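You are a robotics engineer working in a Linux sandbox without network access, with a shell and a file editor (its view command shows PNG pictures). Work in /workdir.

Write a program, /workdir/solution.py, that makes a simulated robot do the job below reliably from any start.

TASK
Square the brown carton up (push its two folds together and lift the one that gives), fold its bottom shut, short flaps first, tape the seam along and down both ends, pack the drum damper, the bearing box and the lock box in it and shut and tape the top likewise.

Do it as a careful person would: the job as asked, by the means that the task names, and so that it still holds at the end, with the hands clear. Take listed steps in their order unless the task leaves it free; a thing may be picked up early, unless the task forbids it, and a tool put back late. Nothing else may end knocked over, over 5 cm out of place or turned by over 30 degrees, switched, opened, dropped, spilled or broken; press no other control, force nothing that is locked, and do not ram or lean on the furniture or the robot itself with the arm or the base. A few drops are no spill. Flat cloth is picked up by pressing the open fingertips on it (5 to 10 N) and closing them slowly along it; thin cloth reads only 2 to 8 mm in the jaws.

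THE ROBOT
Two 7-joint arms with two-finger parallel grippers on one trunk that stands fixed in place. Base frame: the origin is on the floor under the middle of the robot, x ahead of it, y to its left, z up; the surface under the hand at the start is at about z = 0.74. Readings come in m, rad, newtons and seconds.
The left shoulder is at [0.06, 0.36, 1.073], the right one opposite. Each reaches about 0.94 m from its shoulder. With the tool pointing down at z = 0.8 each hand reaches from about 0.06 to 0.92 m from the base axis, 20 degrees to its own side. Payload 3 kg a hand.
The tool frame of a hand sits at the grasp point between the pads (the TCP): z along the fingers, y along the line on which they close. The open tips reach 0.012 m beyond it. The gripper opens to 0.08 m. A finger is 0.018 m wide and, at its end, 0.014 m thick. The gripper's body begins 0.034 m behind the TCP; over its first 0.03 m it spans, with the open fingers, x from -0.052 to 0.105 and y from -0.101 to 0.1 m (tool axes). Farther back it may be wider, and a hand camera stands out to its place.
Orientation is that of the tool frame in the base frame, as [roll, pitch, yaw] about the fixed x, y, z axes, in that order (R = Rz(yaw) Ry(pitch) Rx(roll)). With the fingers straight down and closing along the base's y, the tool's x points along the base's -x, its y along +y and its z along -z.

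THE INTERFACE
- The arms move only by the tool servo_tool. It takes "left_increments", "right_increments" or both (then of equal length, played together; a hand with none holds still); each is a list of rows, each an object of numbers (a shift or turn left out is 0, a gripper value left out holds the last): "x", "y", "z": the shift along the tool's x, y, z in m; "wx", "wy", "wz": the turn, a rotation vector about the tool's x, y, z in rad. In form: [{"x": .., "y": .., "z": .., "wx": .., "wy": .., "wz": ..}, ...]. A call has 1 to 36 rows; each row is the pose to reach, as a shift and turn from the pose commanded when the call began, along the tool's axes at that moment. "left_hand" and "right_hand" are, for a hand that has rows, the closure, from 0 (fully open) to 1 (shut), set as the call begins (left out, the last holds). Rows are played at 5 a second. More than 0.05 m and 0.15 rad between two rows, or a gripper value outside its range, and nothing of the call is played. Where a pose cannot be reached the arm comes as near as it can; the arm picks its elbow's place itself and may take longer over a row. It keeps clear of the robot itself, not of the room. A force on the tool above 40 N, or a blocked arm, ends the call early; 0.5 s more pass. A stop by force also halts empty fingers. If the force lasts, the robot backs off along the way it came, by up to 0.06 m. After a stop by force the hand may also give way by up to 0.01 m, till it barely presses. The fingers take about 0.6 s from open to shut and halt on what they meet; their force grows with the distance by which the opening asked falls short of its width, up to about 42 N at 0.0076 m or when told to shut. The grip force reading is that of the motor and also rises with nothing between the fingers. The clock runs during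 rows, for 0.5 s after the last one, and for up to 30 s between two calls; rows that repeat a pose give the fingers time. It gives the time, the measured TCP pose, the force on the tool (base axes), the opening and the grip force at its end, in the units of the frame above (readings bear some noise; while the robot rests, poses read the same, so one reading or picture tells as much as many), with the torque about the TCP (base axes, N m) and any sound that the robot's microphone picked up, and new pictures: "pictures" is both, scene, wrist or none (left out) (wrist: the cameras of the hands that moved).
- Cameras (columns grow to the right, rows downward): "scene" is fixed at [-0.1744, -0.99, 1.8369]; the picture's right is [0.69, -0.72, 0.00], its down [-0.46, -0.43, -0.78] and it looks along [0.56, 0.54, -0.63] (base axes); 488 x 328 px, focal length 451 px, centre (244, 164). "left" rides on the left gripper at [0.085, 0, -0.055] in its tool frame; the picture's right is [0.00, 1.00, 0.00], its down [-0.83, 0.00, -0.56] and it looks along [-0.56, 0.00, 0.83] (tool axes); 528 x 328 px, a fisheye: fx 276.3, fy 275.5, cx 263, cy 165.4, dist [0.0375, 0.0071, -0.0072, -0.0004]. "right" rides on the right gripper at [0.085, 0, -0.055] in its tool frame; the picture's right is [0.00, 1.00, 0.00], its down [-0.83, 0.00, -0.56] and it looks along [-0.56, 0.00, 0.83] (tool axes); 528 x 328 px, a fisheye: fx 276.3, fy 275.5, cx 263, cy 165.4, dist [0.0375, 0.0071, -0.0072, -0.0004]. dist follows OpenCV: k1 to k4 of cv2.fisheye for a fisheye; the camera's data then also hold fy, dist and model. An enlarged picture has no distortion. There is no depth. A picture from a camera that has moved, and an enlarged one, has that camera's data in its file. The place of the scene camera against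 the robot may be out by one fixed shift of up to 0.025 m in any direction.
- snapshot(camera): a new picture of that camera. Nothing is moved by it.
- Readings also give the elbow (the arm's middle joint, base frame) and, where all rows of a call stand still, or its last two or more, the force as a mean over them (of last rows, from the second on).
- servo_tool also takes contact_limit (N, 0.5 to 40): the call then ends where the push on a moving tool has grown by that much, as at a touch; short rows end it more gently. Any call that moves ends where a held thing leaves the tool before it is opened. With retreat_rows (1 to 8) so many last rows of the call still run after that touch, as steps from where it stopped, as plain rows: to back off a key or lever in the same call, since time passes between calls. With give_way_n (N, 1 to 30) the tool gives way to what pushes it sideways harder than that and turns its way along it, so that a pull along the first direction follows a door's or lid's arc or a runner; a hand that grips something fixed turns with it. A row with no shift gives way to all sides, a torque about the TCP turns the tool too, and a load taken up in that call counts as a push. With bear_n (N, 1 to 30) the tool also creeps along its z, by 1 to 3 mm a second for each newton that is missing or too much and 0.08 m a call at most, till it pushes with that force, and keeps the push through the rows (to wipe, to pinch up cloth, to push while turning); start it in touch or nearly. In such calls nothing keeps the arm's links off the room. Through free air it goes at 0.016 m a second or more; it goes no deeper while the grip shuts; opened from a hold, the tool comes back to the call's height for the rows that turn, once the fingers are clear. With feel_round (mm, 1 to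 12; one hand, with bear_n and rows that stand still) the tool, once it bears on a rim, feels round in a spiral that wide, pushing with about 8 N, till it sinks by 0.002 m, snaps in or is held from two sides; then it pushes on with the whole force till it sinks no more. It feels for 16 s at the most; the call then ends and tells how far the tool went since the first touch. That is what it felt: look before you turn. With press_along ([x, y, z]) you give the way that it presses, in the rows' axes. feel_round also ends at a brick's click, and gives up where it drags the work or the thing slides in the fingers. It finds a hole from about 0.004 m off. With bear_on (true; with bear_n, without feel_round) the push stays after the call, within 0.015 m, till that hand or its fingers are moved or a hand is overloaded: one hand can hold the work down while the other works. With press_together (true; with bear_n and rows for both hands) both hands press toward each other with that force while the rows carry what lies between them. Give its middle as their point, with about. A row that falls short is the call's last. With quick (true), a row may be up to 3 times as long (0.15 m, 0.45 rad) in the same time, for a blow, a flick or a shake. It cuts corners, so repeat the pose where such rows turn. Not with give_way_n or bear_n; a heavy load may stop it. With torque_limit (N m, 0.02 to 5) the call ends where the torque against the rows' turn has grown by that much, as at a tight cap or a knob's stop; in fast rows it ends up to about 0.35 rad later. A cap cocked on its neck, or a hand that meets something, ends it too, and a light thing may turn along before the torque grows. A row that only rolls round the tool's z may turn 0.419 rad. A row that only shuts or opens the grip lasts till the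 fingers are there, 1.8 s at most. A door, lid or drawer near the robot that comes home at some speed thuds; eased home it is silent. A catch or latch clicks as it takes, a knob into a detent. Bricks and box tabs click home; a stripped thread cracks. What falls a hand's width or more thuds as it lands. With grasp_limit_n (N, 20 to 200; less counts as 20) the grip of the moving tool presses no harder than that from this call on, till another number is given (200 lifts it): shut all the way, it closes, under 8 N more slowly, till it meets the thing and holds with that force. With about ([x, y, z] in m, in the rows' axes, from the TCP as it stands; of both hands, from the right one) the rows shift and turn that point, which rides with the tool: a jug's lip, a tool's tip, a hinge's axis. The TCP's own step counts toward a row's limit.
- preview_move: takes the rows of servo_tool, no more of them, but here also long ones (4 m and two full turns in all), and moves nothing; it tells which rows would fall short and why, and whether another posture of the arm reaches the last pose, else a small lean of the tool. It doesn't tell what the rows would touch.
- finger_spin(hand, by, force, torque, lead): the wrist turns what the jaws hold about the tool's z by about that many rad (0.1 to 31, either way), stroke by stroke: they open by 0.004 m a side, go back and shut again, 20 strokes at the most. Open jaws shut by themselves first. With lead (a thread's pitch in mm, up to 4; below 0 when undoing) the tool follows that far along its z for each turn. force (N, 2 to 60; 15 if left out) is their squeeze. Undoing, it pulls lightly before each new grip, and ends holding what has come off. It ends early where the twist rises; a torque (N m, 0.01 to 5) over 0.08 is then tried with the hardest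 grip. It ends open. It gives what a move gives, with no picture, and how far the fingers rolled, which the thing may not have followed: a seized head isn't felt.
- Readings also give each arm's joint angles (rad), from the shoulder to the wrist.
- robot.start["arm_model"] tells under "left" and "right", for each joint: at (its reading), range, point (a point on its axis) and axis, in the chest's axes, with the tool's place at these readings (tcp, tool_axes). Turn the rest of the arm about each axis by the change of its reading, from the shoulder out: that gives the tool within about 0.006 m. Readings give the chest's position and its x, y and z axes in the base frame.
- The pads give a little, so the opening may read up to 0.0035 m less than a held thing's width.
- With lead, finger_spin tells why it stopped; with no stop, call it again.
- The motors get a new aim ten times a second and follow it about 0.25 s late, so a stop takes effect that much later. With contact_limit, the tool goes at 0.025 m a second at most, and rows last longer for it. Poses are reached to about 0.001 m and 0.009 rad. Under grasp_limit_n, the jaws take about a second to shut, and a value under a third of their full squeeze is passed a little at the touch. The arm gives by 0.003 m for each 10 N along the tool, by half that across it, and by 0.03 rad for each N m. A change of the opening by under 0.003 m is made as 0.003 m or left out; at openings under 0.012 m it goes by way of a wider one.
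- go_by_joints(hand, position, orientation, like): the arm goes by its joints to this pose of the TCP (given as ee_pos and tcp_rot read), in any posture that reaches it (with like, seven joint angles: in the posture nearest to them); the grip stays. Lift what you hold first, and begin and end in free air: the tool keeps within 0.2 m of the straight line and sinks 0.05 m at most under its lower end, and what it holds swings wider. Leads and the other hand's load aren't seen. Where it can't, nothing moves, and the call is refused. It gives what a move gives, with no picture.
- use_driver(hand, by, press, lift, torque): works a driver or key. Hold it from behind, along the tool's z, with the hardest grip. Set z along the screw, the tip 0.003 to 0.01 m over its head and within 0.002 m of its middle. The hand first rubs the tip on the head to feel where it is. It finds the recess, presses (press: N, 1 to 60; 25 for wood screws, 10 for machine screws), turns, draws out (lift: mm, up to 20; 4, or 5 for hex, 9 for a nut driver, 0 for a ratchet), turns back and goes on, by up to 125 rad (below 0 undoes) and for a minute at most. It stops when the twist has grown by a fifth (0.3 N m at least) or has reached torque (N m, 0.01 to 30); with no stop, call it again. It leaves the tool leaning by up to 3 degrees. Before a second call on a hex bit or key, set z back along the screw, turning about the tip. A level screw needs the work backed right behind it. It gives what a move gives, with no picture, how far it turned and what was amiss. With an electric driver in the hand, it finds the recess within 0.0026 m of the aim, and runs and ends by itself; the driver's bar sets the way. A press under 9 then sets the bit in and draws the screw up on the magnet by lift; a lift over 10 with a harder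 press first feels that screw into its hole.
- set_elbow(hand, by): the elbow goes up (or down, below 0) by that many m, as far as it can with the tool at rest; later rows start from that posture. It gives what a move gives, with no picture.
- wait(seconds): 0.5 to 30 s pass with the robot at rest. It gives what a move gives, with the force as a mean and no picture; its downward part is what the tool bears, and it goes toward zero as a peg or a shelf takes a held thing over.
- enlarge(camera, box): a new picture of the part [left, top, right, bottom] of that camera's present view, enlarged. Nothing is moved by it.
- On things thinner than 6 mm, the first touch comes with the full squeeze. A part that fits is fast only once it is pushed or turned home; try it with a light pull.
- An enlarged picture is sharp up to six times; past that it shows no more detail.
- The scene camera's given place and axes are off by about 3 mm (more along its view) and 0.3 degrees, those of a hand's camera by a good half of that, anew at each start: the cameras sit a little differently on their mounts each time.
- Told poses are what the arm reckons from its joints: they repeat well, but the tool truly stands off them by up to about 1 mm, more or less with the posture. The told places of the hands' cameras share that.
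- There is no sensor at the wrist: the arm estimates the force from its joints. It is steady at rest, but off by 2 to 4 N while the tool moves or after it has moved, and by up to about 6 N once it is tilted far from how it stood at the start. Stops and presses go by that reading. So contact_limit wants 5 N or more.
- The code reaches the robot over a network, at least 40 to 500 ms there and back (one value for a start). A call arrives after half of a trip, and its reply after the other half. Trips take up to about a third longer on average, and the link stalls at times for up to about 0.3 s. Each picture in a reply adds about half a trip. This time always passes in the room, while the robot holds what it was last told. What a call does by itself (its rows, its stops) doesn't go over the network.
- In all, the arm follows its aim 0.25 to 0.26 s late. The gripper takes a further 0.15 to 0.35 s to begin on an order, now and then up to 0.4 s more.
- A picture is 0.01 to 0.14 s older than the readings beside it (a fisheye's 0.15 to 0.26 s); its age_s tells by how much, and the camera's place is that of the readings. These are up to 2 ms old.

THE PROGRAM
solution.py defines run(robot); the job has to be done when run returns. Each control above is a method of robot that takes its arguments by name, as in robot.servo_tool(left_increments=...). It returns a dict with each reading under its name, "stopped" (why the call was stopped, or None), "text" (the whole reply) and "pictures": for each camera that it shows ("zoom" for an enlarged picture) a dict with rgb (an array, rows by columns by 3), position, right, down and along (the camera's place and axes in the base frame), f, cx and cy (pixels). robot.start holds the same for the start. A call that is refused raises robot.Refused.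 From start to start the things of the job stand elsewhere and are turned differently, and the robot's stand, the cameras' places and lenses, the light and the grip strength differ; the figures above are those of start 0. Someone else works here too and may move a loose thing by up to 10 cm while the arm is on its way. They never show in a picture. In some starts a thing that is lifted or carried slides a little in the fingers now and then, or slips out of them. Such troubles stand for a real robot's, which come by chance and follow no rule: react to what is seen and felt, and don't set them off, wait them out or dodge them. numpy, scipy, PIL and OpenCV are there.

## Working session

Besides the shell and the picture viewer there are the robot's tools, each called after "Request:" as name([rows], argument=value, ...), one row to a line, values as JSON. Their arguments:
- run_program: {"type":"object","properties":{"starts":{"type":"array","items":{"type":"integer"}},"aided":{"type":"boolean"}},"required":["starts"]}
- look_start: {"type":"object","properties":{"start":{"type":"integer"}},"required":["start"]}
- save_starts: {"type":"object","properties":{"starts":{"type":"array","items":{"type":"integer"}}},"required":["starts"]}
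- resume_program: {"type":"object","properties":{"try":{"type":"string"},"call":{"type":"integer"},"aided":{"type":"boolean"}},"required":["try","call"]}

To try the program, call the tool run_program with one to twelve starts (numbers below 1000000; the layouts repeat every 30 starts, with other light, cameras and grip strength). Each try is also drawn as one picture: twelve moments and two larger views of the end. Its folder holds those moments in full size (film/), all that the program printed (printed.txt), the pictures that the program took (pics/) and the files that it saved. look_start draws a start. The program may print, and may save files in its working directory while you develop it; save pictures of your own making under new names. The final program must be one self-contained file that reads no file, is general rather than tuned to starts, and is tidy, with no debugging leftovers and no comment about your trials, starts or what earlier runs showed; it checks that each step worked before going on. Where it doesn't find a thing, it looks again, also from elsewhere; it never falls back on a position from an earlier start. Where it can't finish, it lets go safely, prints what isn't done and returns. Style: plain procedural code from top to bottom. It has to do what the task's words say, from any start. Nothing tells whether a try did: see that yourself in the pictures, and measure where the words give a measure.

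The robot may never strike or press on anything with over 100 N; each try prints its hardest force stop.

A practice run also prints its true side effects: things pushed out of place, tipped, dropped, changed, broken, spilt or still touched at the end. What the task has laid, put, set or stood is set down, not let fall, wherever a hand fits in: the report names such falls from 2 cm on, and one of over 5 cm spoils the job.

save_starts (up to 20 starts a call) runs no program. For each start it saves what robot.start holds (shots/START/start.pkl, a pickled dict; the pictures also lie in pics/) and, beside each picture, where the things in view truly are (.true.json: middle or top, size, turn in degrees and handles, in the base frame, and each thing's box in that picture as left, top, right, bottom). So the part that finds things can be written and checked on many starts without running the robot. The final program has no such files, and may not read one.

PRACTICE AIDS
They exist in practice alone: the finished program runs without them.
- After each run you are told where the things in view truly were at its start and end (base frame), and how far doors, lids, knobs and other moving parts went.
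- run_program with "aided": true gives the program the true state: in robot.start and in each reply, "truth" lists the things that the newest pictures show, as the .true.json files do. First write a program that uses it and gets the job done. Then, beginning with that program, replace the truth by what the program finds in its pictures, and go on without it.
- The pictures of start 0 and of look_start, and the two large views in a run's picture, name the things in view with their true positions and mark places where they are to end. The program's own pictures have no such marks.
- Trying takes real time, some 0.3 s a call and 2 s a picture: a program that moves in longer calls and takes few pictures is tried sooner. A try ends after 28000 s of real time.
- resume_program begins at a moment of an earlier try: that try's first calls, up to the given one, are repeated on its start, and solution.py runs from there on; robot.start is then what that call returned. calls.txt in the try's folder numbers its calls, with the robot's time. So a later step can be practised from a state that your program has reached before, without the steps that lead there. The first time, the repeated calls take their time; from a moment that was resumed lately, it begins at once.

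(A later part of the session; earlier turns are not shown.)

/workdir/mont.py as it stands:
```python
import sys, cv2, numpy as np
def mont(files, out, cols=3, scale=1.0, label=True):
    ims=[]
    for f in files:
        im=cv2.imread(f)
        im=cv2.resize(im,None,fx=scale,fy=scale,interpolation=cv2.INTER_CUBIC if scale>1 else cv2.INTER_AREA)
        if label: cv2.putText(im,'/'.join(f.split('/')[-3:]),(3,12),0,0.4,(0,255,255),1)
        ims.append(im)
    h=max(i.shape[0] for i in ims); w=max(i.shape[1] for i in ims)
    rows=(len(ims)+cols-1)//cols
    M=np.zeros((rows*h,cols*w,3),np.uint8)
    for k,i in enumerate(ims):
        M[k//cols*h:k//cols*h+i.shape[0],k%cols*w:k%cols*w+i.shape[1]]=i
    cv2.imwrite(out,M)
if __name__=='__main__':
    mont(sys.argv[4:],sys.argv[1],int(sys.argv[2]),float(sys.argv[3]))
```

```bash
cd /workdir; cat p2_see.py; cat mk3.py; cat brief.sh
```

```text
# ---------------------------------------------------------------- seeing

# A hand's camera in the tool frame: its place and the way it looks.
CAMERA_PLACE, CAMERA_VIEW = np.array([0.085, 0, -0.055]), np.array([-0.56, 0, 0.83])
KEY_COLOUR = {DAMPER: "red", BEARING: "blue", LOCK: "yellow"}


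def plane(xs, ys, z):
    return np.stack(np.broadcast_arrays(np.reshape(xs, (-1, 1)), np.reshape(ys, (1, -1)), z), axis=-1)


def sample(picture, points):
    """A fisheye picture's tones at a grid of points; NaN where they are out of view or behind the open fingers."""
    x, y, z = np.moveaxis((points - picture["position"]) @ np.array([picture["right"], picture["down"], picture["along"]]).T, -1, 0)
    angle = np.arctan2(np.hypot(x, y), z)
    scale = angle * np.polyval([*picture["dist"][::-1], 1], angle ** 2) / (np.hypot(x, y) + 1e-9)
    right, down = np.float32(x * scale), np.float32(y * scale)
    tones = cv2.remap(picture["tones"], np.float32(picture["cx"] - 0.5 + picture["f"] * right), np.float32(picture["cy"] - 0.5 + picture["fy"] * down),
                      cv2.INTER_LINEAR, borderValue=(np.nan,) * 3)
    tones[(down > 0.21) & (abs(right) > 0.32) & (abs(right) < 0.36 + 0.85 * down) | (down > 0.55) | (angle > 1.2)] = np.nan
    return tones


def rays(picture, pixels):
    """The directions, in the base frame, in which a fisheye picture sees the pixels (column, row)."""
    lens = np.array([[picture["f"], 0, picture["cx"] - 0.5], [0, picture["fy"], picture["cy"] - 0.5], [0, 0, 1]])
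    flat = cv2.fisheye.undistortPoints(np.asarray(pixels, float).reshape(-1, 1, 2), lens, np.array(picture["dist"], float))[:, 0]
    return flat @ np.array([picture["right"], picture["down"]]) + picture["along"]


def with_tones(picture):
    """Add the logarithms of red / green, green / blue and brightness, each against that of the grey table."""
    red, green, blue = np.moveaxis(np.log(cv2.GaussianBlur(np.float32(picture["rgb"]), (0, 0), 0.6) + 3), -1, 0)
    picture["tones"] = np.dstack([red - green, green - blue, green])
    table = sample(picture, plane(np.arange(0.58, 0.87, 0.01), np.arange(-0.7, 0.4, 0.01), TABLE)).reshape(-1, 3)
    table = table[np.abs(table[:, :2]).max(axis=1) < 0.17]
    picture["tones"] -= np.median(table if len(table) else np.zeros((1, 3)), axis=0).astype(np.float32)
    return picture


def look(hands=HANDS):
    """Pictures from the resting hands. Each camera's place is tied to its tool's pose, since the moves go by that."""
    S.reply = S.robot.wait(seconds=0.5)
    pictures = [dict(S.robot.snapshot(camera=hand)["pictures"][hand]) for hand in hands]
    for hand, picture in zip(hands, pictures):
        picture["position"] = picture["position"] + np.clip(at(measured(hand), CAMERA_PLACE) - picture["position"], -0.003, 0.003)
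    return [with_tones(picture) for picture in pictures]


def evidence(tones, colour):
    """From 1 where the tones surely are of that colour to -1 where they are not; 0 where nothing is seen."""
    warm, yellow, bright = np.moveaxis(tones, -1, 0)
    margins = {"card": [yellow - 0.17, warm - 0.06, 0.6 - warm, 1.0 - yellow],
               "tape": [yellow - 0.52, warm - 0.28, 0.62 - warm],
               "red": [warm - 0.42, warm - yellow - 0.15],
               "gun": [warm - 0.25, warm + yellow - 0.5],
               "blue": [-yellow - 0.2, -warm - 0.13],
               "yellow": [yellow - 0.55, yellow - 2.8 * warm - 0.05],
               "white": [0.2 - np.hypot(warm, yellow), (bright - 0.35) / 2],
               "table": [0.09 - np.hypot(warm, yellow), (0.5 - abs(bright)) / 2],
               "part": [np.maximum(np.maximum(abs(yellow) - 0.2, warm - 0.3), (bright - 0.5) / 2)]}[colour]
    return np.float32(np.nan_to_num(np.clip(np.min(margins, axis=0) / 0.08, -1, 1)))


def spots(pictures, colour, height, least):
    """Where the patches of a colour with at least so many pixels lie if they are at that height, the largest first."""
    found = []
    for picture in pictures:
        _, _, stats, middles = cv2.connectedComponentsWithStats(np.uint8(evidence(picture["tones"], colour) > 0))
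        for area, middle in zip(stats[1:, cv2.CC_STAT_AREA], middles[1:]):
            ray = rays(picture, middle)[0] if area >= least else Z
            if ray[2] < 0:
                found.append((area, picture["position"] + ray * (height - picture["position"][2]) / ray[2]))
    return [place for _, place in sorted(found, key=lambda entry: -entry[0])]


def fit(pictures, middle, radius, model, starts, steps):
    """Move a model near middle till its outline covers its colours best in the pictures.

    The model turns values into convex pieces for each colour. Returns the values, their score and
    a quality up to 1 that tells how well the first colour fills its outline and ends at it.
    """
    views = []
    for picture in pictures:
        along, distance = unit(middle - picture["position"]), np.linalg.norm(middle - picture["position"])
        right = unit(np.cross(picture["down"], along))
        axes = np.array([right, np.cross(along, right), along])
        reach = np.tan(np.arcsin(min(radius / distance, 0.72)))
        half = int(min(550 * reach, 210))
        tones = sample(picture, picture["position"] + plane(*[np.linspace(-reach, reach, 2 * half + 1)] * 2, 1.0)[..., [1, 0, 2]] @ axes)
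        views.append(SimpleNamespace(place=picture["position"], axes=axes, focal=half / reach, half=half, seen=~np.isnan(tones[..., 0]),
                                     area=(reach / half) ** 2, maps={colour: evidence(tones, colour) for colour in model(starts[0])}))

    def outline(view, pieces):
        mask = np.zeros(view.seen.shape, np.uint8)
        for piece in pieces:
            local = (piece - view.place) @ view.axes.T
            cv2.fillConvexPoly(mask, cv2.convexHull(np.int32(16 * (view.focal * local[:, :2] / local[:, 2:] + view.half) + 0.5)), 1, shift=4)
        return mask

    def score(values):
        masks = [(view, colour, outline(view, pieces)) for colour, pieces in model(values).items() for view in views]
        return sum(cv2.mean(view.maps[colour], mask)[0] * cv2.countNonZero(mask) * view.area for view, colour, mask in masks)

    best = max(np.array(starts, float), key=score)
    top = score(best)
    for scale in (1, 0.5, 0.25, 0.12, 0.06, 0.03):
        for _ in range(12):
            before = top
            for step in np.diag(steps)[np.array(steps) > 0] * scale:
                for trial in (best + step, best - step):
                    gain = score(trial) - top
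                    if gain > 0.0002 * abs(top):
                        best, top = trial, top + gain
                        break
            if top == before:
                break
    (colour, pieces), inside, around, whole = next(iter(model(best).items())), [], [], 0
    for view in views:
        mask = outline(view, pieces)
        inside += list(view.maps[colour][view.seen & (mask > 0)] > 0)
        around += list(view.maps[colour][view.seen & (cv2.dilate(mask, np.ones((25, 25))) > cv2.dilate(mask, np.ones((11, 11))))] < 0)
        whole = max(whole, np.sum(view.seen & (mask > 0)) / max(mask.sum(), 1))
    return best, top, min(np.mean(inside), np.mean(around)) if whole > 0.5 and around else 0.0


def find(pictures, places, radius, model, period, enough):
    """Fit a model that lies on the table at one of the places, turned any way. Returns the best pose and its score."""
    def placed(values):
        return {colour: [at(on_table(*values), piece) for piece in pieces] for colour, pieces in model.items()}

    fits, tried = [(None, 0)], []
    for x, y, z in places:
        if 0.42 < x < 1.02 and -0.85 < y < 0.55 and len(tried) < 4 and all(np.hypot(x - a, y - b) > radius / 4 for a, b in tried):
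            tried.append((x, y))
            starts = [(x + back * cos(yaw), y + back * sin(yaw), yaw) for yaw in range(0, period, 15) for back in (0, radius / 3)]
            values, score, quality = fit(pictures, np.array([x, y, z]), radius, placed, starts, (radius / 10, radius / 10, 10))
            if quality > enough:
                fits.append((on_table(*values), score * min(quality, 0.8)))
    return max(fits, key=lambda entry: entry[1])


def cylinder(start, end, radius):
    axis = unit(np.subtract(end, start))
    side = unit(np.cross(axis, Y))
    ring = np.array([radius * (side * cos(a) + np.cross(axis, side) * sin(a)) for a in range(0, 360, 20)])
    return np.vstack([ring + start, ring + end])


def see_table(pictures):
    """Measure where the table's front and left edges are."""
    xs, ys = np.arange(0.4, 0.86, 0.005), np.arange(-0.7, 0.7, 0.005)
    bare = np.uint8(np.any([evidence(sample(picture, plane(xs, ys, TABLE)), "table") > 0 for picture in pictures], axis=0))
    _, labels, stats, _ = cv2.connectedComponentsWithStats(cv2.morphologyEx(bare, cv2.MORPH_OPEN, np.ones((5, 5))))
    must(len(stats) > 1, "the table is not to be seen")
    bare = labels == 1 + np.argmax(stats[1:, cv2.CC_STAT_AREA])
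    S.edge = np.percentile(xs[np.argmax(bare[:, bare.any(axis=0)], axis=0)], 35)
    S.left_edge = np.median(ys[-1 - np.argmax(bare[bare.any(axis=1), ::-1], axis=1)])


def is_table(points):
    return points[:, 0].min() > S.edge and points[:, 1].max() < S.left_edge


def see_flat(pictures):
    """The pose of the flat carton's middle, with y toward its left fold."""
    half = np.array([WALL / 2 + FLAP, (LENGTH + WIDTH + BOARD) / 2])
    T = find(pictures, spots(pictures, "card", TABLE, 3000), 0.3, {"card": [corners((*-half, 0), (*half, 2.4 * BOARD))]}, 180, 0.8)[0]
    return T if T is None else on_table(*T[:2, 3], wrap(bearing_of(T[:3, 0]), 180))


def see_gun(pictures):
    """The pose of the tape gun, if it lies with the red hub of its roll up."""
    handle, hub = corners((-0.15, -0.0275, 0.016), (-0.024, -0.0075, 0.043)), cylinder((0.038, 0.008, 0.053), (0.038, 0.008, 0.057), 0.036)
    model = {"gun": [handle, cylinder((0.038, 0.008, 0.005), (0.038, 0.008, 0.053), 0.054)], "red": [handle, hub]}
    return find(pictures, spots(pictures, "red", TABLE + 0.04, 150), 0.26, model, 360, 0.7)[0]


def without_others(picture, name):
    """The picture with the carton and the other boxes blanked out, since they may touch or hide the part."""
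    tones = picture["tones"]
    others = cv2.morphologyEx(np.uint8(evidence(tones, "card") > 0), cv2.MORPH_OPEN, np.ones((11, 11)))
    for colour in {"blue", "yellow"} - {KEY_COLOUR[name]}:
        for patch in cv2.findContours(np.uint8(evidence(tones, colour) > 0), cv2.RETR_EXTERNAL, cv2.CHAIN_APPROX_SIMPLE)[0]:
            if len(patch) > 12:
                cv2.fillConvexPoly(others, cv2.convexHull(patch), 1)
    return dict(picture, tones=np.where(cv2.dilate(others, np.ones((3, 3)))[..., None], np.float32(np.nan), tones))


def see_part(pictures, name, near=None):
    """A part's pose and its size as it lies; the damper's x points toward its rod. A box that shows its label on top lies flat."""
    length, width, height = PARTS[name]
    pictures = [without_others(picture, name) for picture in pictures]
    places = spots(pictures, KEY_COLOUR[name], TABLE + height / 2, 15)
    if name == DAMPER:
        body, ring = (cylinder((a, 0, 0.0135), (b, 0, 0.0135), 0.013) for a, b in ((-0.062, -0.002), (-0.002, 0.014)))
        eyes = [cylinder((x, 0, 0.008), (x, 0, 0.019), 0.011) for x in (-0.072, 0.072)]
        found = [(*find(pictures, places, 0.13, {"white": [body], "red": [ring], "part": eyes}, 360, 0.5), PARTS[name])]
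    else:
        found, (likely, odds) = [], (PARTS[name], 1.04) if near is None else (near.size, 1.1)
        for size in [(length, width, height), (length, height, width)] + [(height, width, length)] * (length > width):
            box = corners((-size[0] / 2, -size[1] / 2, 0), (size[0] / 2, size[1] / 2, size[2]))
            T, score = find(pictures, places, 0.1, {"part": [box]}, 180, 0.5)
            top = plane(*(np.linspace(-0.3, 0.3, 7) * side for side in size[:2]), size[2])
            if size == PARTS[name] or T is not None and sum(evidence(sample(picture, at(T, top)), KEY_COLOUR[name]).mean() for picture in pictures) > 0.3:
                found.append((T, score * (odds if size == likely else 1), size))
    T, _, size = max(found, key=lambda entry: entry[1])
    if T is None:
        return None
    if name != DAMPER and near is not None:
        yaw = bearing_of(near.pose[:3, 0])
        T = on_table(*T[:2, 3], yaw + wrap(bearing_of(T[:3, 0]) - yaw, 90 if size[0] == size[1] else 180))
    return SimpleNamespace(name=name, size=size, pose=T)


def panels(carton):
    """The corners of the carton's walls and flaps in its own frame: x along it, z toward the end being worked on."""
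    result = []
    for out, along, half, span, low, upper in ((X, Y, LENGTH / 2, WIDTH / 2, BOARD, carton.short), (-X, Y, LENGTH / 2, WIDTH / 2, BOARD, carton.short),
                                               (Y, X, WIDTH / 2, LENGTH / 2, 0, carton.long[0]), (-Y, X, WIDTH / 2, LENGTH / 2, 0, carton.long[1])):
        height = WALL / 2 - low
        result.append(corners((half, -span, -height), (half + BOARD, span, height)) @ np.array([out, along, Z]))
        for up, angle in ((Z, upper), (-Z, carton.lower)):
            axes = np.array([out * cos(angle) + up * sin(angle), along, up * cos(angle) - out * sin(angle)])
            result.append(out * (half + BOARD / 2) + up * height + corners((-BOARD / 2, 0.002 - span, 0), (BOARD / 2, span - 0.002, FLAP)) @ axes)
    return [panel + carton.shear * panel[:, 1:2] * X for panel in result]


def see_carton(pictures, guess):
    """The squared carton, lying on the same side as the guess: its pose, its shear and, if it stands, those upper flaps that have been bent."""
    def carton(values):
        x, y, turn, shear, short, *long = np.minimum(values, 90)
        return SimpleNamespace(pose=pose(guess.pose[:3, 3] + [x, y, 0], rot(Z, turn) @ guess.pose[:3, :3]), shear=shear, short=short, long=long, lower=guess.lower)

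    def model(values):
        seen = carton(values)
        return {"card": list(at(seen.pose, panels(seen)))}

    bent = [32 * (angle != 0 and guess.pose[2, 2] > 0.9) for angle in (guess.short, *guess.long)]
    shifts = (0, -0.04, 0.04, -0.08, 0.08)
    starts = [(x, y, 0, guess.shear, guess.short, *guess.long) for x in shifts for y in shifts]
    values = fit(pictures, guess.pose[:3, 3], 0.28, model, starts, (0.02, 0.02, 8, 0, 0, 0, 0))[0]
    values, _, quality = fit(pictures, carton(values).pose[:3, 3], 0.21, model, [values], (0.008, 0.008, 4, 0.1, *bent))
    return carton(values) if quality > 0.75 else None


def see_inside(pictures, name):
    """Whether the part's colour shows through the carton's opening."""
    opening = S.carton.pose @ pose([0, 0, WALL / 2])
    places = spots(pictures, KEY_COLOUR[name], opening[2, 3], 12)
    return any(np.all(np.abs(at(inv(opening), place)[:2]) < (LENGTH / 2, WIDTH / 2)) for place in places)


def see_tape(pictures):
    """Whether tape lies on both sides of the seam from end to end, and from there well down both end walls.

    The last two pictures are those of the near and the far end.
    """
    seam = plane(np.linspace(-0.1, 0.1, 41), (-0.012, 0.012), WALL / 2 + BOARD)
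    legs = [plane(WALL / 2 - np.linspace(0.006, 0.046, 21), (-0.008, 0.008), end * (LENGTH / 2 + BOARD))[..., ::-1] for end in (-1, 1)]
    return all(np.any([evidence(sample(picture, at(S.carton.pose, points)), "tape") > 0 for picture in views], axis=0).mean() > 0.94
               for points, views in ((seam, pictures), (legs[0], pictures[-2:-1]), (legs[1], pictures[-1:])))


def see_slide(picture):
    """How far the held gun has slid toward its nose. At 0 its red handle still runs out of the top of the picture."""
    middle = round(picture["cx"])
    red, green, blue = np.median(picture["rgb"][:, middle - 10:middle + 10], axis=1).T
    is_handle = (red > 1.5 * np.maximum(green, blue) + 3) | (np.maximum(green, blue) < 14)
    first = int(np.argmax(np.convolve(np.r_[is_handle, np.ones(20)], np.ones(20), "valid") > 17))
    if first < 5:
        return 0.0
    gun = measured("right") @ inv(GUN_HOLD)
    camera, ray = at(inv(gun), picture["position"]), rays(picture, [middle, first])[0] @ gun[:3, :3]
    return float(min(camera[0] + ray[0] * (0.012 - camera[2]) / ray[2] + 0.1535, 0.12))


#!/usr/bin/env python3
# mk3.py USE [RUN STEPNUMBER [LAST]] : builds solution.py with the shim, resuming at a step of an earlier run
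import sys,json,ast
a=sys.argv[1:]+['']*4; first,last,call,state=0,99,0,None
if a[1]:
    st=json.load(open('runs/%s/states.json'%a[1])); first=int(a[2]); last=int(a[3] or 99)
    src=open('p3_job.py').read(); import re
    name=re.findall(r'^    \("([a-z ]+)", ',src[src.index('STEPS = ('):],re.M)[first]
    call,state=st[name]['call'],st[name]['S']; print('resume',a[1],'call',call,name)
s=''.join(open(f).read() for f in ('p1_base.py','p2_see.py','p3_job.py'))+'\nUSE, VERBOSE, FIRST, LAST, CALL0 = %r, 0, %d, %d, %d\nSTATE = %r\n'%(a[0],first,last,call,state)+open('aid.py').read()
ast.parse(s); open('solution.py','w').write(s)
#!/bin/bash
# brief.sh RUN : the notable lines of a run's logs
for d in runs/$1_start*; do echo "--- $d"; grep -E "  ! |None \| None|False|\| None" $d/seen.txt | cut -c1-${2:-190}; grep ingrip $d/seen.txt | awk -F'[][]' '{split($2,a,","); if (a[1]>6||a[1]<-6) print}' ; cat $d/printed.txt; done
```

```bash
cd /workdir; cat v/cut.py; python3 v/cut.py 072 | cut -c1-220; cat v/rolls.sh; cat v/seg.sh
```

```text
import sys,re,glob
for d in sorted(sum([glob.glob('runs/%s_*'%a) for a in sys.argv[1:]],[])):
    L=[l for l in open(d+'/moves.txt') if ' roll:' in l]
    def P(l):
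        F=eval(re.search(r'F(\[.*?\])',l)[1]); w=float(re.search(r' w([\d.]+)',l)[1]); a=eval(re.search(r'aim (\[.*?\])',l)[1]); g=eval(re.search(r'lag (\[.*?\])',l)[1])
        return dict(F=F,w=w,a=a,g=g,s=''.join(x[0] for x in re.findall(r'rip|snap',l)))
    R=[P(l) for l in L]
    for i,r in enumerate(R):
        if r['a'][1]==-12 and (i==0 or R[i-1]['a'][1]!=-12):
            j=i
            while j<len(R) and R[j]['a'][0]<0: j+=1
            seg=R[i:j]; f=r
            cut=[x for x in seg if x['a'][1]<-45]
            if len(cut)==2 and cut[-1]['s'][-1:]=='s' and '-a' not in sys.argv: print('.',end=''); continue
            print('\n'+d[5:],' '.join('%d:%.0f/%.0f/%d%s'%(-x['a'][0],x['F'][0]-f['F'][0],x['g'][0]-f['g'][0],round((x['w']-f['w'])*1e4),x['s']) + ('|' if k+1<len(seg) and seg[k+1]['a'][1]!=x['a'][1] else '') for k,x in enumerate(seg) if k),end='')

072_start100 124:0/-1/0 121:-3/-2/0 119:-4/-3/0r| 117:-4/-3/0r| 116:-8/-4/0r 118:-0/0/0 117:-3/-2/0s.
072_start101 124:-5/-2/3r 121:-7/-3/7r| 117:-4/-3/11r| 116:-6/-3/14 118:-0/-1/21 117:0/-0/21 116:-1/-1/21 114:-4/-2/21 112:-9/-5/21
072_start101 124:-0/0/0 121:-5/-0/0 119:-6/-2/0r| 117:-8/-2/2r| 116:-7/-2/4r 118:-0/1/12 117:-2/1/12 116:-4/-0/12s
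072_start101 124:-2/0/0 121:-8/-2/0r| 117:-6/-2/4r| 116:-7/-3/6sr 118:-3/1/13r 117:-3/1/13 116:-5/-1/13s.
072_start103 124:-2/1/0 121:-5/-1/0 119:-5/-2/0 117:-8/-2/0 115:-10/-2/0| 117:-9/-3/0
072_start103 124:1/0/0 121:-3/-1/0r| 117:-3/-1/0r| 116:-5/-1/0r 118:0/1/0 117:0/1/0 116:-3/-2/0s.
072_start104 124:0/-1/0 121:0/-0/0 119:-2/-2/0 117:-5/-2/0r| 117:-4/-2/3r| 116:-4/-2/6 118:-1/0/12 117:-0/0/12 116:-4/-1/12 114:-6/-3/12 112:-8/-4/13
072_start104 124:-2/-1/0r 121:-4/-2/0 119:-5/-2/0 117:-5/-2/2 115:-6/-2/4r| 117:-4/-3/7r| 116:-4/-2/12 118:-1/0/18 117:-1/-0/18s
072_start104 124:0/-0/0 121:-4/-2/0r| 117:-5/-3/1r| 116:-5/-4/3rsr 118:-0/0/12 117:-1/1/10s
072_start105 124:-0/1/0 121:-3/-0/0r| 117:-5/-2/0r| 116:-5/-2/0r 118:1/1/0 117:-3/-0/0s
072_start105 124:0/0/0 121:-5/-2/0r| 117:-5/-3/0r| 116:-5/-3/0rsr 118:1/2/0 117:-3/-1/0s
072_start106 124:-5/-0/0 121:-8/-2/0r| 117:-9/-3/0r| 116:-10/-2/0r 118:-5/0/0 117:-5/1/0s
072_start106 124:-2/-0/0 121:-6/-2/0r| 117:-5/-4/0r| 116:-7/-5/0rsr 118:-2/0/0 117:-4/-2/0s
072_start107 124:-1/0/0 121:-5/-1/0r| 117:-5/-2/0r| 116:-5/-2/0r 118:-2/2/2 117:-3/-1/2s
072_start108 124:-1/-0/0 121:-7/-2/0r| 117:-6/-4/0r| 116:-9/-4/0r 118:-1/-1/1 117:-5/-2/1s..
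072_start99 124:-1/1/0 121:-4/-1/0r| 117:-6/-2/0r| 116:-5/-1/0r 118:-1/1/0 117:-3/0/0s
072_start99 124:-0/0/0 121:-4/-2/0r| 117:-6/-3/0r| 116:-6/-4/0rsr 118:-2/1/0 117:-8/-3/0s
d=${1:-$(ls -d runs/* | tail -1)}; echo $d; grep "tape #\|  ! " $d/seen.txt | cut -c1-200; grep "roll:" $d/moves.txt | sed -E 's/ Q4 \[[^]]*\]//; s/t[0-9]+ roll:[0-9]+ r \[[^]]*\]//' | cut -c1-150 | head -${2:-40}
# usage: seg.sh dir first last
awk -v a=$2 -v b=$3 '{n=substr($1,2)+0; if(n>=a&&n<=b) print}' runs/$1/moves.txt | sed -E 's/ Q4 \[[^]]*\]//' | cut -c1-170
```

```bash
cd /workdir; cat aid.py | head -170
```

```text
# ================= development shim (not part of the final program)
import json, time, copy
AID = SimpleNamespace(truth={}, seen={}, n=0, looks=[], lo=None, calls=0, use=USE, verbose=VERBOSE)
LO, HI = np.array([-2.86, -1.73, -2.86, .105, -2.86, -.576, -3.65]), np.array([2.86, 1.73, 2.86, 3.04, 2.86, 3.12, 2.08])
def r3(v, n=3): return np.round(np.asarray(v, float), n).tolist()
def _keep(r, new=False):
    t = r.get('truth')
    if t:
        t = t.get('things', t) if isinstance(t, dict) else t
        if new: AID.seen = {}
        AID.seen.update({a['name']: a for a in t}); AID.truth.update(AID.seen)
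    return r
class Spy:
    def __init__(s, r): s.r = r; s.start = r.start; s.Refused = r.Refused
    def __getattr__(s, name):
        def f(**k):
            import sys
            r = _keep(getattr(s.r, name)(**k)); AID.calls += 1
            if name in ('servo_tool', 'set_elbow', 'go_by_joints'):
                fr = sys._getframe(1); chain = []
                while fr and fr.f_code.co_name != 'run':
                    if fr.f_code.co_name not in ('move', 'play', 'go', 'travel', '<lambda>'): chain.append('%s:%d' % (fr.f_code.co_name, fr.f_lineno))
                    fr = fr.f_back
                hs = [h for h in HANDS if h + '_increments' in k or k.get('hand') == h]
                out = []
                for h in hs:
                    q = np.array(r[h + '_joint angles']); m = np.minimum(q - LO, HI - q); m[3] -= 0.35
                    out.append('%s %s F%s w%.4f' % (h[0], r3(r[h + '_ee_pos'], 4), r3(r[h + '_contact_force'], 0), r[h + '_gripper_width']) + (' Q%d %s' % (m.argmin() + 1, r3(q, 2)) if m.min() < 0.12 or name != 'servo_tool' else ''))
                if chain and chain[0].startswith('roll:'):
                    w = k['right_increments'][-1]; C = S.aim['right'] @ pose([w['x'], w['y'], w['z']], Rotation.from_rotvec([w['wx'], w['wy'], w['wz']]).as_matrix())
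                    M = pose(r['right_ee_pos'], Rotation.from_euler('xyz', r['right_tcp_rot']).as_matrix())
                    out = ['r %s F%s w%.4f aim %s lag %s' % (r3(r['right_ee_pos'], 4), r3(r['right_contact_force'], 1), r['right_gripper_width'], r3(roller_place(C)[::2] * 1000, 1), r3((roller_place(M) - roller_place(C))[::2] * 1000, 1))]
                    out.append('L%.0f' % r['left_contact_force'][2])
                extra = [l[:150] for l in r['text'].split('\n') if l and not l.startswith(('time', 'left_', 'right_', 'chest', 'left joints', 'right joints', 'stops so'))]
                print('#%d t%.0f %s' % (AID.calls, r['time'], chain[0] if chain else ''), *out, *extra, file=AID.log, flush=True)
                if (r['stopped'] and 'as was asked' not in r['stopped']) or any('reach' in e or 'short' in e for e in extra): print('  ! #%d' % AID.calls, chain[:2], str(r['stopped'] or extra)[:140], file=AID.seelog, flush=True)
                if chain and chain[0].startswith(('bring_gun', 'withdraw_gun')) and 'right' in hs and 'left' not in hs and S.gun_in_hand and 'contact_limit' not in k and robot_aided():
                    g = {a['name']: a for a in (lambda t: t.get('things', t) if isinstance(t, dict) else t)(s.r.snapshot(camera='right').get('truth') or [])}.get('red tape gun'); AID.calls += 1
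                    T = pose(r['right_ee_pos'], Rotation.from_euler('xyz', r['right_tcp_rot']).as_matrix())
                    if g: print('     ingrip #%d %s mm grip %.0f' % (AID.calls, r3((at(GUN_HOLD @ inv(T), g['centre']) - [0, 0, 0.029]) * 1000, 0), r['right_gripper_force']), file=AID.seelog, flush=True)
            return r
        return f
_play = play
def play(rows, options):
    ok = _play(rows, options)
    if not ok and not S.reply['stopped']:
        print('  ! #%d short' % AID.calls, [(h, r3(T[:3, 3], 4), r3(apart(T, measured(h)), 4)) for h, T in rows[-1].items()], [l[:200] for l in S.reply['text'].split('\n') if 'row' in l or 'short' in l], file=AID.seelog, flush=True)
    return ok
def robot_aided(): return bool(AID.truth)
_look = look
def look(hands=HANDS):
    AID.seen = {}
    pics = _look(hands); AID.n += 1
    AID.looks.append(dict(n=AID.n, call=AID.calls, step=AID.step, hands=list(hands), truth=copy.deepcopy(AID.seen), jaws=[jaws(h) for h in hands], tools=[measured(h).tolist() for h in HANDS], pos=[list(map(float, p['position'])) for p in pics],
                          carton=None if not hasattr(S, 'carton') else {k: np.asarray(v).tolist() for k, v in vars(S.carton).items()}))
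    json.dump(AID.looks, open('looks.json', 'w'))
    return pics
def true_carton(seen, guess):
    P = []; Q = []
    side = {'front': (0, -.0765, .0505), 'back': (0, .0765, .0505), 'left': (.107, 0, .047), 'right': (-.107, 0, .047)}
    for n, t in seen.items():
        w = n.split()
        if n == 'brown carton': P.append((0, -.0765, 0)); Q.append(t['centre'])
        elif n.endswith('wall'): P.append((*side[w[2]][:2], 0)); Q.append(t['centre'])
        elif n.endswith('flap'): s = side[w[2]]; P.append((s[0], s[1], s[2] * (1 if w[3] == 'top' else -1))); Q.append(t['pivot'])
    if len(P) < 4: return None
    th = [t['now'] if 'back' not in n else 180 - t['now'] for n, t in seen.items() if n.endswith('wall')]; th = np.mean(th) if th else 90
    P = np.array(P); Q = np.array(Q); P[:, 0] -= P[:, 1] * cos(th); P[:, 1] *= sin(th)
    R = Rotation.align_vectors(Q - Q.mean(0), P - P.mean(0))[0].as_matrix(); c = Q.mean(0) - R @ P.mean(0)
    sg = np.sign(np.diag(R.T @ guess.pose[:3, :3])); R = R * sg
    off = Rotation.from_matrix(R @ guess.pose[:3, :3].T).as_rotvec(degrees=True)
    end, other = ('top', 'bottom') if sg[2] > 0 else ('bottom', 'top')
    ang = lambda w, e: seen.get('brown carton %s %s flap' % (w, e), {}).get('now')
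    names = ('back', 'front') if sg[1] > 0 else ('front', 'back')
    out = copy.deepcopy(guess); out.pose = pose([c[0], c[1], guess.pose[2, 3]], rot(Z, off[2]) @ guess.pose[:3, :3])
    out.shear = -sg[0] * sg[1] / np.tan(np.radians(th)); out.long = [g if ang(n, end) is None else ang(n, end) for n, g in zip(names, guess.long)]
    sh = [ang(w, end) for w in ('left', 'right') if ang(w, end) is not None]; out.short = min(sh) if sh else guess.short
    out.note = 'dz %.4f tip %.1f short %s other %s' % (c[2] - guess.pose[2, 3], np.hypot(*off[:2]), [ang(w, end) for w in ('left', 'right')], [ang(w, other) for w in side])
    out.bad = np.hypot(*off[:2]) > 15 or th < 45
    return out
def tell(c): return '%s yaw %.1f shear %.2f long %s' % (r3(c.pose[:2, 3], 4), wrap(bearing_of(c.pose[:3, np.argmin(abs(c.pose[2, :2]))]), 90), c.shear, r3(c.long, 0))
def both(name, true, show):
    real = globals().get(name)
    def f(*a):
        t = true(*a); v = None
        if real:
            t0 = time.process_time(); v = real(*a); t0 = time.process_time() - t0
        if show: print(file=None if AID.verbose or name == 'see_carton' else AID.log, end=''); print('   %s #%d' % (name[4:], AID.calls), *[x for x in a[1:] if isinstance(x, str)], show(t, v) + (' (%.1fs)' % t0 if real and t0 > 3 else ''), file=AID.seelog, flush=True)
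        return v if name in AID.use or 'all' in AID.use else t
    globals()[name] = f
def t_table(pics): S.edge = getattr(S, 'edge', 0.545)
def t_flat(pics):
    c = AID.seen.get('brown carton') or AID.seen.get('brown carton inside') and None
    if c: return on_table(*c['centre'][:2], c['yaw'] + 90) @ pose([0, -0.075, 0])
    c = AID.seen.get('brown carton front top flap')
    if c: return on_table(*c['pivot'][:2], bearing_of(np.subtract(c['centre'], c['pivot']))) @ pose([-0.0505, -0.075, 0])
def t_gun(pics):
    g = AID.seen.get('red tape gun')
    if not g and 'see_gun' not in AID.use and 'all' not in AID.use:
        S.robot.snapshot(camera='scene'); g = AID.truth.get('red tape gun')
        if not g:
            keep = dict(S.aim); go(right=pose([0.62, -0.5, 1.1], downward(180))); S.robot.snapshot(camera='right'); g = AID.truth.get('red tape gun'); go(right=keep['right'])
        AID.looks[-1]['truth']['red tape gun'] = g
    return on_table(*g['centre'][:2], g['yaw']) if g else None
def t_part(pics, name, near=None):
    g = AID.seen.get(name)
    if not g: return None
    yaw = g['yaw'] if near is None else bearing_of(near.pose[:3, 0]) + wrap(g['yaw'] - bearing_of(near.pose[:3, 0]), 90 if name == BEARING else 180)
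    if name == DAMPER: yaw = AID.rod + wrap(g['yaw'] - AID.rod, 180)
    return SimpleNamespace(name=name, size=PARTS[name], pose=on_table(*g['centre'][:2], yaw))
AID.rod = 20
def t_carton(pics, guess):
    c = true_carton(AID.seen, guess)
    if c is None: return None
    AID.note = c.note; bad = c.bad; del c.note, c.bad
    return None if bad else c
def t_inside(pics, name):
    g = AID.seen.get(name); AID.note = str(g and (r3(at(inv(rim()), g['centre'])), g['yaw'], g['tilt']))
    return bool(g) and bool(np.all(np.abs(at(inv(rim()), g['centre'])) < (0.1, 0.075, 0.1)))
def planar(t, v):
    if t is None or v is None: return '%s | %s' % tuple(None if a is None else (r3(a[:2, 3]), round(bearing_of(a[:3, 0]))) for a in (t, v))
    return 'true %s %.0f err %s mm %.1f deg' % (r3(t[:2, 3]), bearing_of(t[:3, 0]), r3((v - t)[:2, 3] * 1000, 1), wrap(bearing_of(v[:3, 0]) - bearing_of(t[:3, 0]), 90))
if 'see_table' not in globals():
    see_table = t_table
    def is_table(points): return bool(np.all((points[:, 0] > S.edge) & (points[:, 1] < 0.47)))
both('see_flat', t_flat, planar); both('see_gun', t_gun, planar)
both('see_part', t_part, lambda t, v: planar(t and t.pose, v and v.pose))
both('see_carton', t_carton, lambda t, v: (tell(t) if t else 'None') + ' ' + getattr(AID, 'note', '') + ('' if v is None else ' | SEEN ' + tell(v)))
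both('see_inside', t_inside, lambda t, v: '%s %s seen %s' % (t, AID.note, v))
def t_tape(pics):
    tiles = []; AID.note = ''
    for end, p in zip((-1, 1), pics[-2:]):
        zs, ys = np.arange(0.065, -0.06, -0.001), np.arange(-0.085, 0.085, 0.001)
        pts = at(S.carton.pose, plane(zs, ys, end * (LENGTH / 2 + BOARD))[..., ::-1])
        col = (evidence(sample(p, pts), 'tape')[:, np.abs(ys) < 0.012] > 0).mean(1) > 0.5
        AID.note += ''.join('#' if c else '.' for c in col[14::4]) + ' '
        tiles.append(np.uint8(np.nan_to_num(sample(dict(p, tones=np.float32(p['rgb'])), pts)))[:, :, ::-1])
    cv2.imwrite('legs_%d.png' % AID.calls, np.hstack(tiles))
    return True
both('see_tape', t_tape, lambda t, v: '%s %s' % (v, AID.note))
_run = run
AID.states = {}
def dump(v):
    if isinstance(v, SimpleNamespace): return {'__ns': dump(vars(v))}
    if isinstance(v, dict): return {k: dump(x) for k, x in v.items()}
    if isinstance(v, np.ndarray): return {'__a': v.tolist()}
    if isinstance(v, tuple): return {'__t': [dump(x) for x in v]}
    if isinstance(v, list): return [dump(x) for x in v]
    return v.item() if isinstance(v, np.generic) else v
def undump(v):
        if '__ns' in v: return SimpleNamespace(**undump(v['__ns']))
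        if '__a' in v: return np.array(v['__a'])
        if '__t' in v: return tuple(map(undump, v['__t']))
        return {k: undump(x) for k, x in v.items()}
    return [undump(x) for x in v] if isinstance(v, list) else v
def resume(): vars(S).update(undump(STATE))
def _named(name, step):
    def f():
        AID.states[name] = dict(call=AID.calls, S=dump({k: v for k, v in vars(S).items() if k in ('spot', 'edge', 'left_edge', 'carton', 'gun', 'gun_home', 'parts', 'flat', 'table', 'white')})); json.dump(AID.states, open('states.json', 'w'))
        AID.step = name; print('== %s #%d t%.0f' % (name, AID.calls, S.reply.get('time', 0)), file=AID.seelog, flush=True); print('==', name, file=AID.log); step()
    return f
def run(robot):
    global STEPS
    AID.log = open('moves.txt', 'w'); AID.seelog = open('seen.txt', 'w'); AID.calls = CALL0; _keep(robot.start); robot = Spy(robot)
    if 'left_ee_pos' not in robot.start: robot.start = robot.wait(seconds=0.5)
    steps = STEPS[FIRST:LAST]
    if FIRST: steps = (('resume', resume),) + steps
```

```bash
cd /workdir; for s in 102 109 103; do echo == $s; grep "roll:" runs/072_start$s/moves.txt | sed -E 's/ Q4 \[[^]]*\]//; s/t[0-9]+ roll:[0-9]+ r \[[^]]*\]//' | awk '/aim \[-1[012]/' | cut -c1-140 | head -22; done; grep "roll:" runs/072_start103/moves.txt | sed -E 's/ Q4 \[[^]]*\]//; s/t[0-9]+ roll:[0-9]+ r \[[^]]*\]//' | cut -c1-140 | head -16
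```

```text
== 102
#159  F[-1.7, 2.5, 3.7] w0.0218 aim [-100.0, 10.0] lag [2.0, 4.1] L9 heard: rip, rip, rip, rip
#160  F[-2.9, 2.5, -3.4] w0.0218 aim [-128.0, -12.0] lag [-1.8, -0.6] L9
#161  F[-7.0, 3.5, -5.1] w0.0218 aim [-124.0, -12.0] lag [-3.7, -3.1] L9 heard: rip
#162  F[-9.0, 3.3, -5.5] w0.0218 aim [-121.0, -12.0] lag [-4.9, -4.2] L8
#163  F[-9.6, 3.5, -6.1] w0.0218 aim [-119.0, -12.0] lag [-5.5, -4.6] L8
#164  F[-10.0, 3.2, -6.3] w0.0218 aim [-117.0, -12.0] lag [-6.2, -4.3] L8
#165  F[-10.4, 3.8, -6.7] w0.0218 aim [-115.0, -12.0] lag [-5.8, -5.0] L8
#166  F[-10.9, 3.6, -7.0] w0.0218 aim [-113.0, -12.0] lag [-5.8, -4.9] L8
#167  F[-11.5, 3.5, -6.8] w0.0218 aim [-111.0, -12.0] lag [-6.6, -4.8] L7
#168  F[-10.6, 3.3, -7.6] w0.0218 aim [-109.0, -12.0] lag [-5.7, -5.6] L7
#169  F[-11.6, 3.0, -7.0] w0.0218 aim [-107.0, -12.0] lag [-6.3, -5.7] L6
#170  F[-10.6, 2.9, -7.4] w0.0218 aim [-105.0, -12.0] lag [-5.9, -5.1] L7
#171  F[-11.2, 3.3, -7.4] w0.0218 aim [-103.0, -12.0] lag [-5.9, -5.3] L7
#172  F[-10.2, 2.6, -8.4] w0.0218 aim [-101.0, -12.0] lag [-5.5, -5.5] L7
#174  F[-10.0, 2.0, -3.9] w0.0218 aim [-117.5, -34.5] lag [-5.8, -4.3] L6
#175  F[-10.6, 1.6, -3.3] w0.0218 aim [-116.5, -50.5] lag [-5.8, -4.1] L6
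#176  F[-5.5, 2.8, -5.8] w0.0218 aim [-118.5, -50.5] lag [-4.1, -1.8] L7 heard: snap
== 109
#163  F[0.5, 5.8, 8.5] w0.0218 aim [-100.0, 10.0] lag [3.4, 4.2] L11 heard: rip, rip, rip, rip
#164  F[-1.0, 5.2, 2.1] w0.0218 aim [-128.0, -12.0] lag [-0.5, -0.2] L12
#165  F[-5.8, 5.5, 2.2] w0.0218 aim [-124.0, -12.0] lag [-1.7, -2.6] L11 heard: rip
#166  F[-8.2, 4.3, 3.5] w0.0218 aim [-121.0, -12.0] lag [-3.2, -3.4] L10
#167  F[-9.4, 4.6, 2.4] w0.0218 aim [-119.0, -12.0] lag [-3.6, -4.8] L10
#168  F[-11.8, 4.6, 1.4] w0.0218 aim [-117.0, -12.0] lag [-3.9, -4.4] L10
#169  F[-11.9, 4.8, 2.4] w0.0218 aim [-115.0, -12.0] lag [-4.8, -4.7] L10
#170  F[-9.8, 4.8, 2.5] w0.0218 aim [-117.5, -34.5] lag [-3.6, -4.6] L9 heard: rip
#171  F[-10.9, 5.4, 2.7] w0.0218 aim [-116.5, -50.5] lag [-4.4, -4.7] L9
#172  F[-3.3, 4.2, 0.3] w0.0221 aim [-118.5, -50.5] lag [0.4, -0.3] L10 heard: snap
== 103
#145  F[-1.2, 2.0, 2.9] w0.0218 aim [-100.0, 10.0] lag [3.0, 2.6] L10 heard: snap
#146  F[0.1, 2.8, -3.0] w0.0218 aim [-128.0, -12.0] lag [1.1, -1.1] L10
#147  F[-1.5, 3.2, -3.5] w0.0218 aim [-124.0, -12.0] lag [1.7, 0.4] L9
#148  F[-5.1, 2.8, -4.2] w0.0218 aim [-121.0, -12.0] lag [-0.0, -2.1] L8
#149  F[-5.3, 2.5, -4.9] w0.0218 aim [-119.0, -12.0] lag [-0.4, -2.6] L9
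#150  F[-7.4, 2.2, -3.8] w0.0218 aim [-117.0, -12.0] lag [-1.0, -3.3] L8
#151  F[-9.5, 1.8, -3.5] w0.0218 aim [-115.0, -12.0] lag [-1.4, -3.5] L8
#152  F[-9.1, 2.3, -2.3] w0.0218 aim [-117.5, -34.5] lag [-1.6, -3.1] L8
#219  F[-0.1, 2.1, 3.4] w0.0218 aim [-100.0, 10.0] lag [4.7, 3.5] L11 heard: rip, rip, rip, rip
#220  F[-2.0, 2.3, -3.7] w0.0218 aim [-128.0, -12.0] lag [0.8, -0.4] L9
#221  F[-0.8, 2.6, -3.4] w0.0218 aim [-124.0, -12.0] lag [1.0, -0.2] L10
#222  F[-4.9, 2.4, -3.4] w0.0218 aim [-121.0, -12.0] lag [0.2, -0.9] L9 heard: rip
#223  F[-4.6, 2.7, -4.2] w0.0218 aim [-117.5, -34.5] lag [-0.3, -1.9] L10 heard: rip
#224  F[-6.6, 2.1, -2.8] w0.0218 aim [-116.5, -50.5] lag [-0.3, -1.8] L9 heard: rip
#225  F[-1.5, 2.1, -4.4] w0.0218 aim [-118.5, -50.5] lag [2.0, -0.4] L9
#226  F[-1.9, 2.5, -5.2] w0.0218 aim [-117.5, -50.5] lag [1.4, -0.6] L10
#227  F[-4.7, 2.3, -6.7] w0.0218 aim [-116.0, -50.5] lag [-1.1, -1.2] L10 heard: snap
#401  F[0.4, 1.1, 4.6] w0.0218 aim [-100.0, 10.0] lag [6.2, 3.9] L8 heard: rip, rip, rip, rip
#402  F[-0.4, 2.5, -4.5] w0.0218 aim [-128.0, -12.0] lag [1.9, -1.4] L10
#403  F[-3.6, 2.6, -3.0] w0.0218 aim [-124.0, -12.0] lag [0.5, -2.9] L10
#404  F[-6.6, 2.6, -2.8] w0.0218 aim [-121.0, -12.0] lag [-1.6, -3.8] L9 heard: rip
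#405  F[-8.6, 1.7, -3.3] w0.0218 aim [-117.5, -34.5] lag [-2.4, -5.6] L8 heard: rip, rip
#127  F[-1.3, 3.0, -4.7] w0.0218 aim [116.0, -50.5] lag [2.3, 0.5] L16
#128  F[1.5, 3.0, -4.2] w0.0218 aim [113.0, -50.5] lag [5.8, 0.7] L16
#129  F[2.7, 3.3, -3.6] w0.0218 aim [113.0, -50.5] lag [7.5, 0.2] L16
#130  F[3.2, 2.8, -5.0] w0.0221 aim [110.0, -40.5] lag [9.5, 0.1] L16 heard: rip
#131  F[5.2, 3.3, -4.8] w0.0223 aim [107.0, -10.0] lag [9.0, 1.1] L16 heard: rip, rip
#132  F[-2.0, 2.1, -3.2] w0.0218 aim [112.0, 8.0] lag [1.5, 1.5] L16
#133  F[-2.3, 2.3, -2.7] w0.0218 aim [99.0, 19.0] lag [1.5, 1.1] L16
#134  F[-3.1, 2.5, -0.3] w0.0218 aim [99.0, 11.5] lag [1.6, 1.3] L16
#135  F[-2.8, 2.5, 2.6] w0.0218 aim [99.0, 11.5] lag [1.5, 1.9] L16 heard: rip
#136  F[-0.8, 1.9, 2.9] w0.0218 aim [80.0, 11.5] lag [2.1, 2.1] L15 heard: rip
#137  F[-0.5, 2.2, 3.6] w0.0218 aim [55.0, 11.5] lag [2.0, 1.7] L15 heard: rip
#138  F[-0.4, 2.5, 2.7] w0.0218 aim [20.0, 11.5] lag [1.7, 1.7] L15 heard: rip
#144  F[0.6, 3.2, 4.2] w0.0218 aim [-34.5, 10.8] lag [3.6, 2.0] L10
#145  F[-1.2, 2.0, 2.9] w0.0218 aim [-100.0, 10.0] lag [3.0, 2.6] L10 heard: snap
#146  F[0.1, 2.8, -3.0] w0.0218 aim [-128.0, -12.0] lag [1.1, -1.1] L10
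#147  F[-1.5, 3.2, -3.5] w0.0218 aim [-124.0, -12.0] lag [1.7, 0.4] L9
```

```bash
cd /workdir; bash v/seg.sh 072_start103 120 146 | cut -c1-200 | tail -22; grep -n "carton #\|ingrip" runs/072_start103/seen.txt | sed -n 3,9p | cut -c1-230; grep -h "aim \[-34.5" runs/07[12]*/moves.txt | sed -E 's/ Q4 \[[^]]*\]//; s/t[0-9]+ roll:[0-9]+ r \[[^]]*\]//' | cut -c1-120 | awk '{print $NF, NF}' | sort | uniq -c
```

```text
#122 t269 bring_gun:1271 r [0.8024, -0.0767, 1.0534] F[-1.0, 2.0, -5.0] w0.0218
#126 t272 tape_seam:1387 l [0.5862, -0.0815, 0.934] F[1.0, 2.0, 16.0] w0.0519
#127 t274 roll:1306 r [0.7866, -0.0771, 1.0535] F[-1.3, 3.0, -4.7] w0.0218 aim [116.0, -50.5] lag [2.3, 0.5] L16
#128 t275 roll:1306 r [0.7821, -0.077, 1.0538] F[1.5, 3.0, -4.2] w0.0218 aim [113.0, -50.5] lag [5.8, 0.7] L16
#129 t277 roll:1306 r [0.7809, -0.077, 1.0534] F[2.7, 3.3, -3.6] w0.0218 aim [113.0, -50.5] lag [7.5, 0.2] L16
#130 t278 roll:1306 r [0.778, -0.0772, 1.0633] F[3.2, 2.8, -5.0] w0.0221 aim [110.0, -40.5] lag [9.5, 0.1] L16 heard: rip
#131 t282 roll:1306 r [0.7429, -0.0785, 1.093] F[5.2, 3.3, -4.8] w0.0223 aim [107.0, -10.0] lag [9.0, 1.1] L16 heard: rip, rip
#132 t286 roll:1306 r [0.7678, -0.0777, 1.1133] F[-2.0, 2.1, -3.2] w0.0218 aim [112.0, 8.0] lag [1.5, 1.5] L16
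#133 t289 roll:1306 r [0.7772, -0.0771, 1.1225] F[-2.3, 2.3, -2.7] w0.0218 aim [99.0, 19.0] lag [1.5, 1.1] L16
#134 t290 roll:1306 r [0.7773, -0.0776, 1.1151] F[-3.1, 2.5, -0.3] w0.0218 aim [99.0, 11.5] lag [1.6, 1.3] L16
#135 t292 roll:1306 r [0.7772, -0.0777, 1.1147] F[-2.8, 2.5, 2.6] w0.0218 aim [99.0, 11.5] lag [1.5, 1.9] L16 heard: rip
#136 t294 roll:1306 r [0.7587, -0.0779, 1.1149] F[-0.8, 1.9, 2.9] w0.0218 aim [80.0, 11.5] lag [2.1, 2.1] L15 heard: rip
#137 t296 roll:1306 r [0.7336, -0.0782, 1.1145] F[-0.5, 2.2, 3.6] w0.0218 aim [55.0, 11.5] lag [2.0, 1.7] L15 heard: rip
#138 t298 roll:1306 r [0.6986, -0.0787, 1.1145] F[-0.4, 2.5, 2.7] w0.0218 aim [20.0, 11.5] lag [1.7, 1.7] L15 heard: rip
#139 t300 lay_tape:1341 l [0.5656, -0.0005, 0.9786] F[1.0, -0.0, 2.0] w0.0521
#140 t305 lay_tape:1342 l [0.672, -0.0211, 0.9523] F[1.0, 2.0, 1.0] w0.0640
#141 t307 bear_down:1053 l [0.672, -0.0214, 0.9342] F[-1.0, 1.0, 7.0] w0.0640
#142 t308 bear_down:1053 l [0.672, -0.0214, 0.9341] F[-1.0, 1.0, 8.0] w0.0640
#143 t310 bear_down:1053 l [0.672, -0.0214, 0.9341] F[-1.0, 3.0, 10.0] w0.0640
#144 t315 roll:1306 r [0.5973, -0.0802, 1.1139] F[0.6, 3.2, 4.2] w0.0218 aim [-34.5, 10.8] lag [3.6, 2.0] L10
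#145 t321 roll:1306 r [0.4776, -0.0814, 1.0976] F[-1.2, 2.0, 2.9] w0.0218 aim [-100.0, 10.0] lag [3.0, 2.6] L10 heard: snap
#146 t328 roll:1306 r [0.3866, -0.0824, 1.025] F[0.1, 2.8, -3.0] w0.0218 aim [-128.0, -12.0] lag [1.1, -1.1] L10
17:   carton #81 [0.6429, -0.079] yaw -0.7 shear 0.00 long [0.0, 0.0] dz -0.0002 tip 0.0 short [65.8, 65.4] other [1.0, 0.7, 0.0, -0.0] | SEEN [0.645, -0.0792] yaw -0.5 shear 0.02 long [0.0, 0.0]
18:   carton #91 [0.6545, -0.0791] yaw 0.2 shear 0.02 long [0.0, -0.0] dz -0.0002 tip 0.0 short [65.8, 65.3] other [1.0, 0.7, 0.0, -0.0] | SEEN [0.658, -0.0786] yaw 1.0 shear 0.02 long [0.0, 0.0]
21:     ingrip #117 [-1.0, 0.0, -2.0] mm grip 34
22:     ingrip #119 [1.0, -0.0, -1.0] mm grip 34
23:     ingrip #123 [-0.0, 1.0, -1.0] mm grip 34
24:     ingrip #154 [1.0, -0.0, -2.0] mm grip 34
25:     ingrip #156 [-0.0, 0.0, -2.0] mm grip 34
      1 L10 12
      1 rip 15
     36 rip 16
```

```bash
cd /workdir; cp p3_job.py v/p3_072.py; cp p2_see.py v/p2_072.py; cp p1_base.py v/p1_072.py; grep -n "gun" runs/072_start121/seen.txt | cut -c1-170 | head -12; ls runs/072_start121/pics | sed -n 20,44p | tr '\n' ' '
```

```text
3:   gun #5 true [0.752, -0.517] -8 err [-1.0, -2.4] mm 0.5 deg
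21:   gun #126 None | ([0.749, -0.518], -8)
22:  ! #130 ['bring_gun:1271', 'tape_seam:1382'] stopped in row 27 (right hand): the held thing left the tool; the commanded pose is now the measured one
24:   gun #136 None | ([0.756, -0.214], -142)
25:   gun #139 ([0.755, -0.21], -142) | None
26:   gun #142 None | ([0.757, -0.214], -141)
27:   gun #145 ([0.755, -0.21], -142) | None
28:   gun #148 None | ([0.756, -0.214], -141)
29:   gun #151 ([0.755, -0.21], -142) | None
30:   gun #154 None | ([0.758, -0.214], -142)
31:   gun #157 ([0.755, -0.21], -142) | None
32:   gun #160 None | ([0.757, -0.215], -142)
060_right.png 072_left.json 072_left.png 073_right.json 073_right.png 094_left.json 094_left.png 095_right.json 095_right.png 107_left.json 107_left.png 108_right.json 108_right.png 118_left.json 118_left.png 119_right.json 119_right.png 130_left.json 130_left.png 131_right.json 131_right.png 156_right.json 156_right.png 162_right.json 162_right.png 
```

```bash
cd /workdir; ls runs/072_start121/pics | grep png | tail -16 | tr '\n' ' '; python3 mont.py /tmp/a.png 2 1.3 runs/072_start121/pics/*right.png 2>/dev/null; f=($(ls runs/072_start121/pics/*right.png | tail -4)); python3 mont.py /tmp/a.png 2 1.2 ${f[@]}
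```

```text
131_right.png 156_right.png 162_right.png 168_right.png 171_right.png 174_right.png 178_right.png 181_right.png 184_right.png 187_right.png 191_right.png 194_right.png 197_right.png 201_right.png 204_right.png 207_right.png 
```

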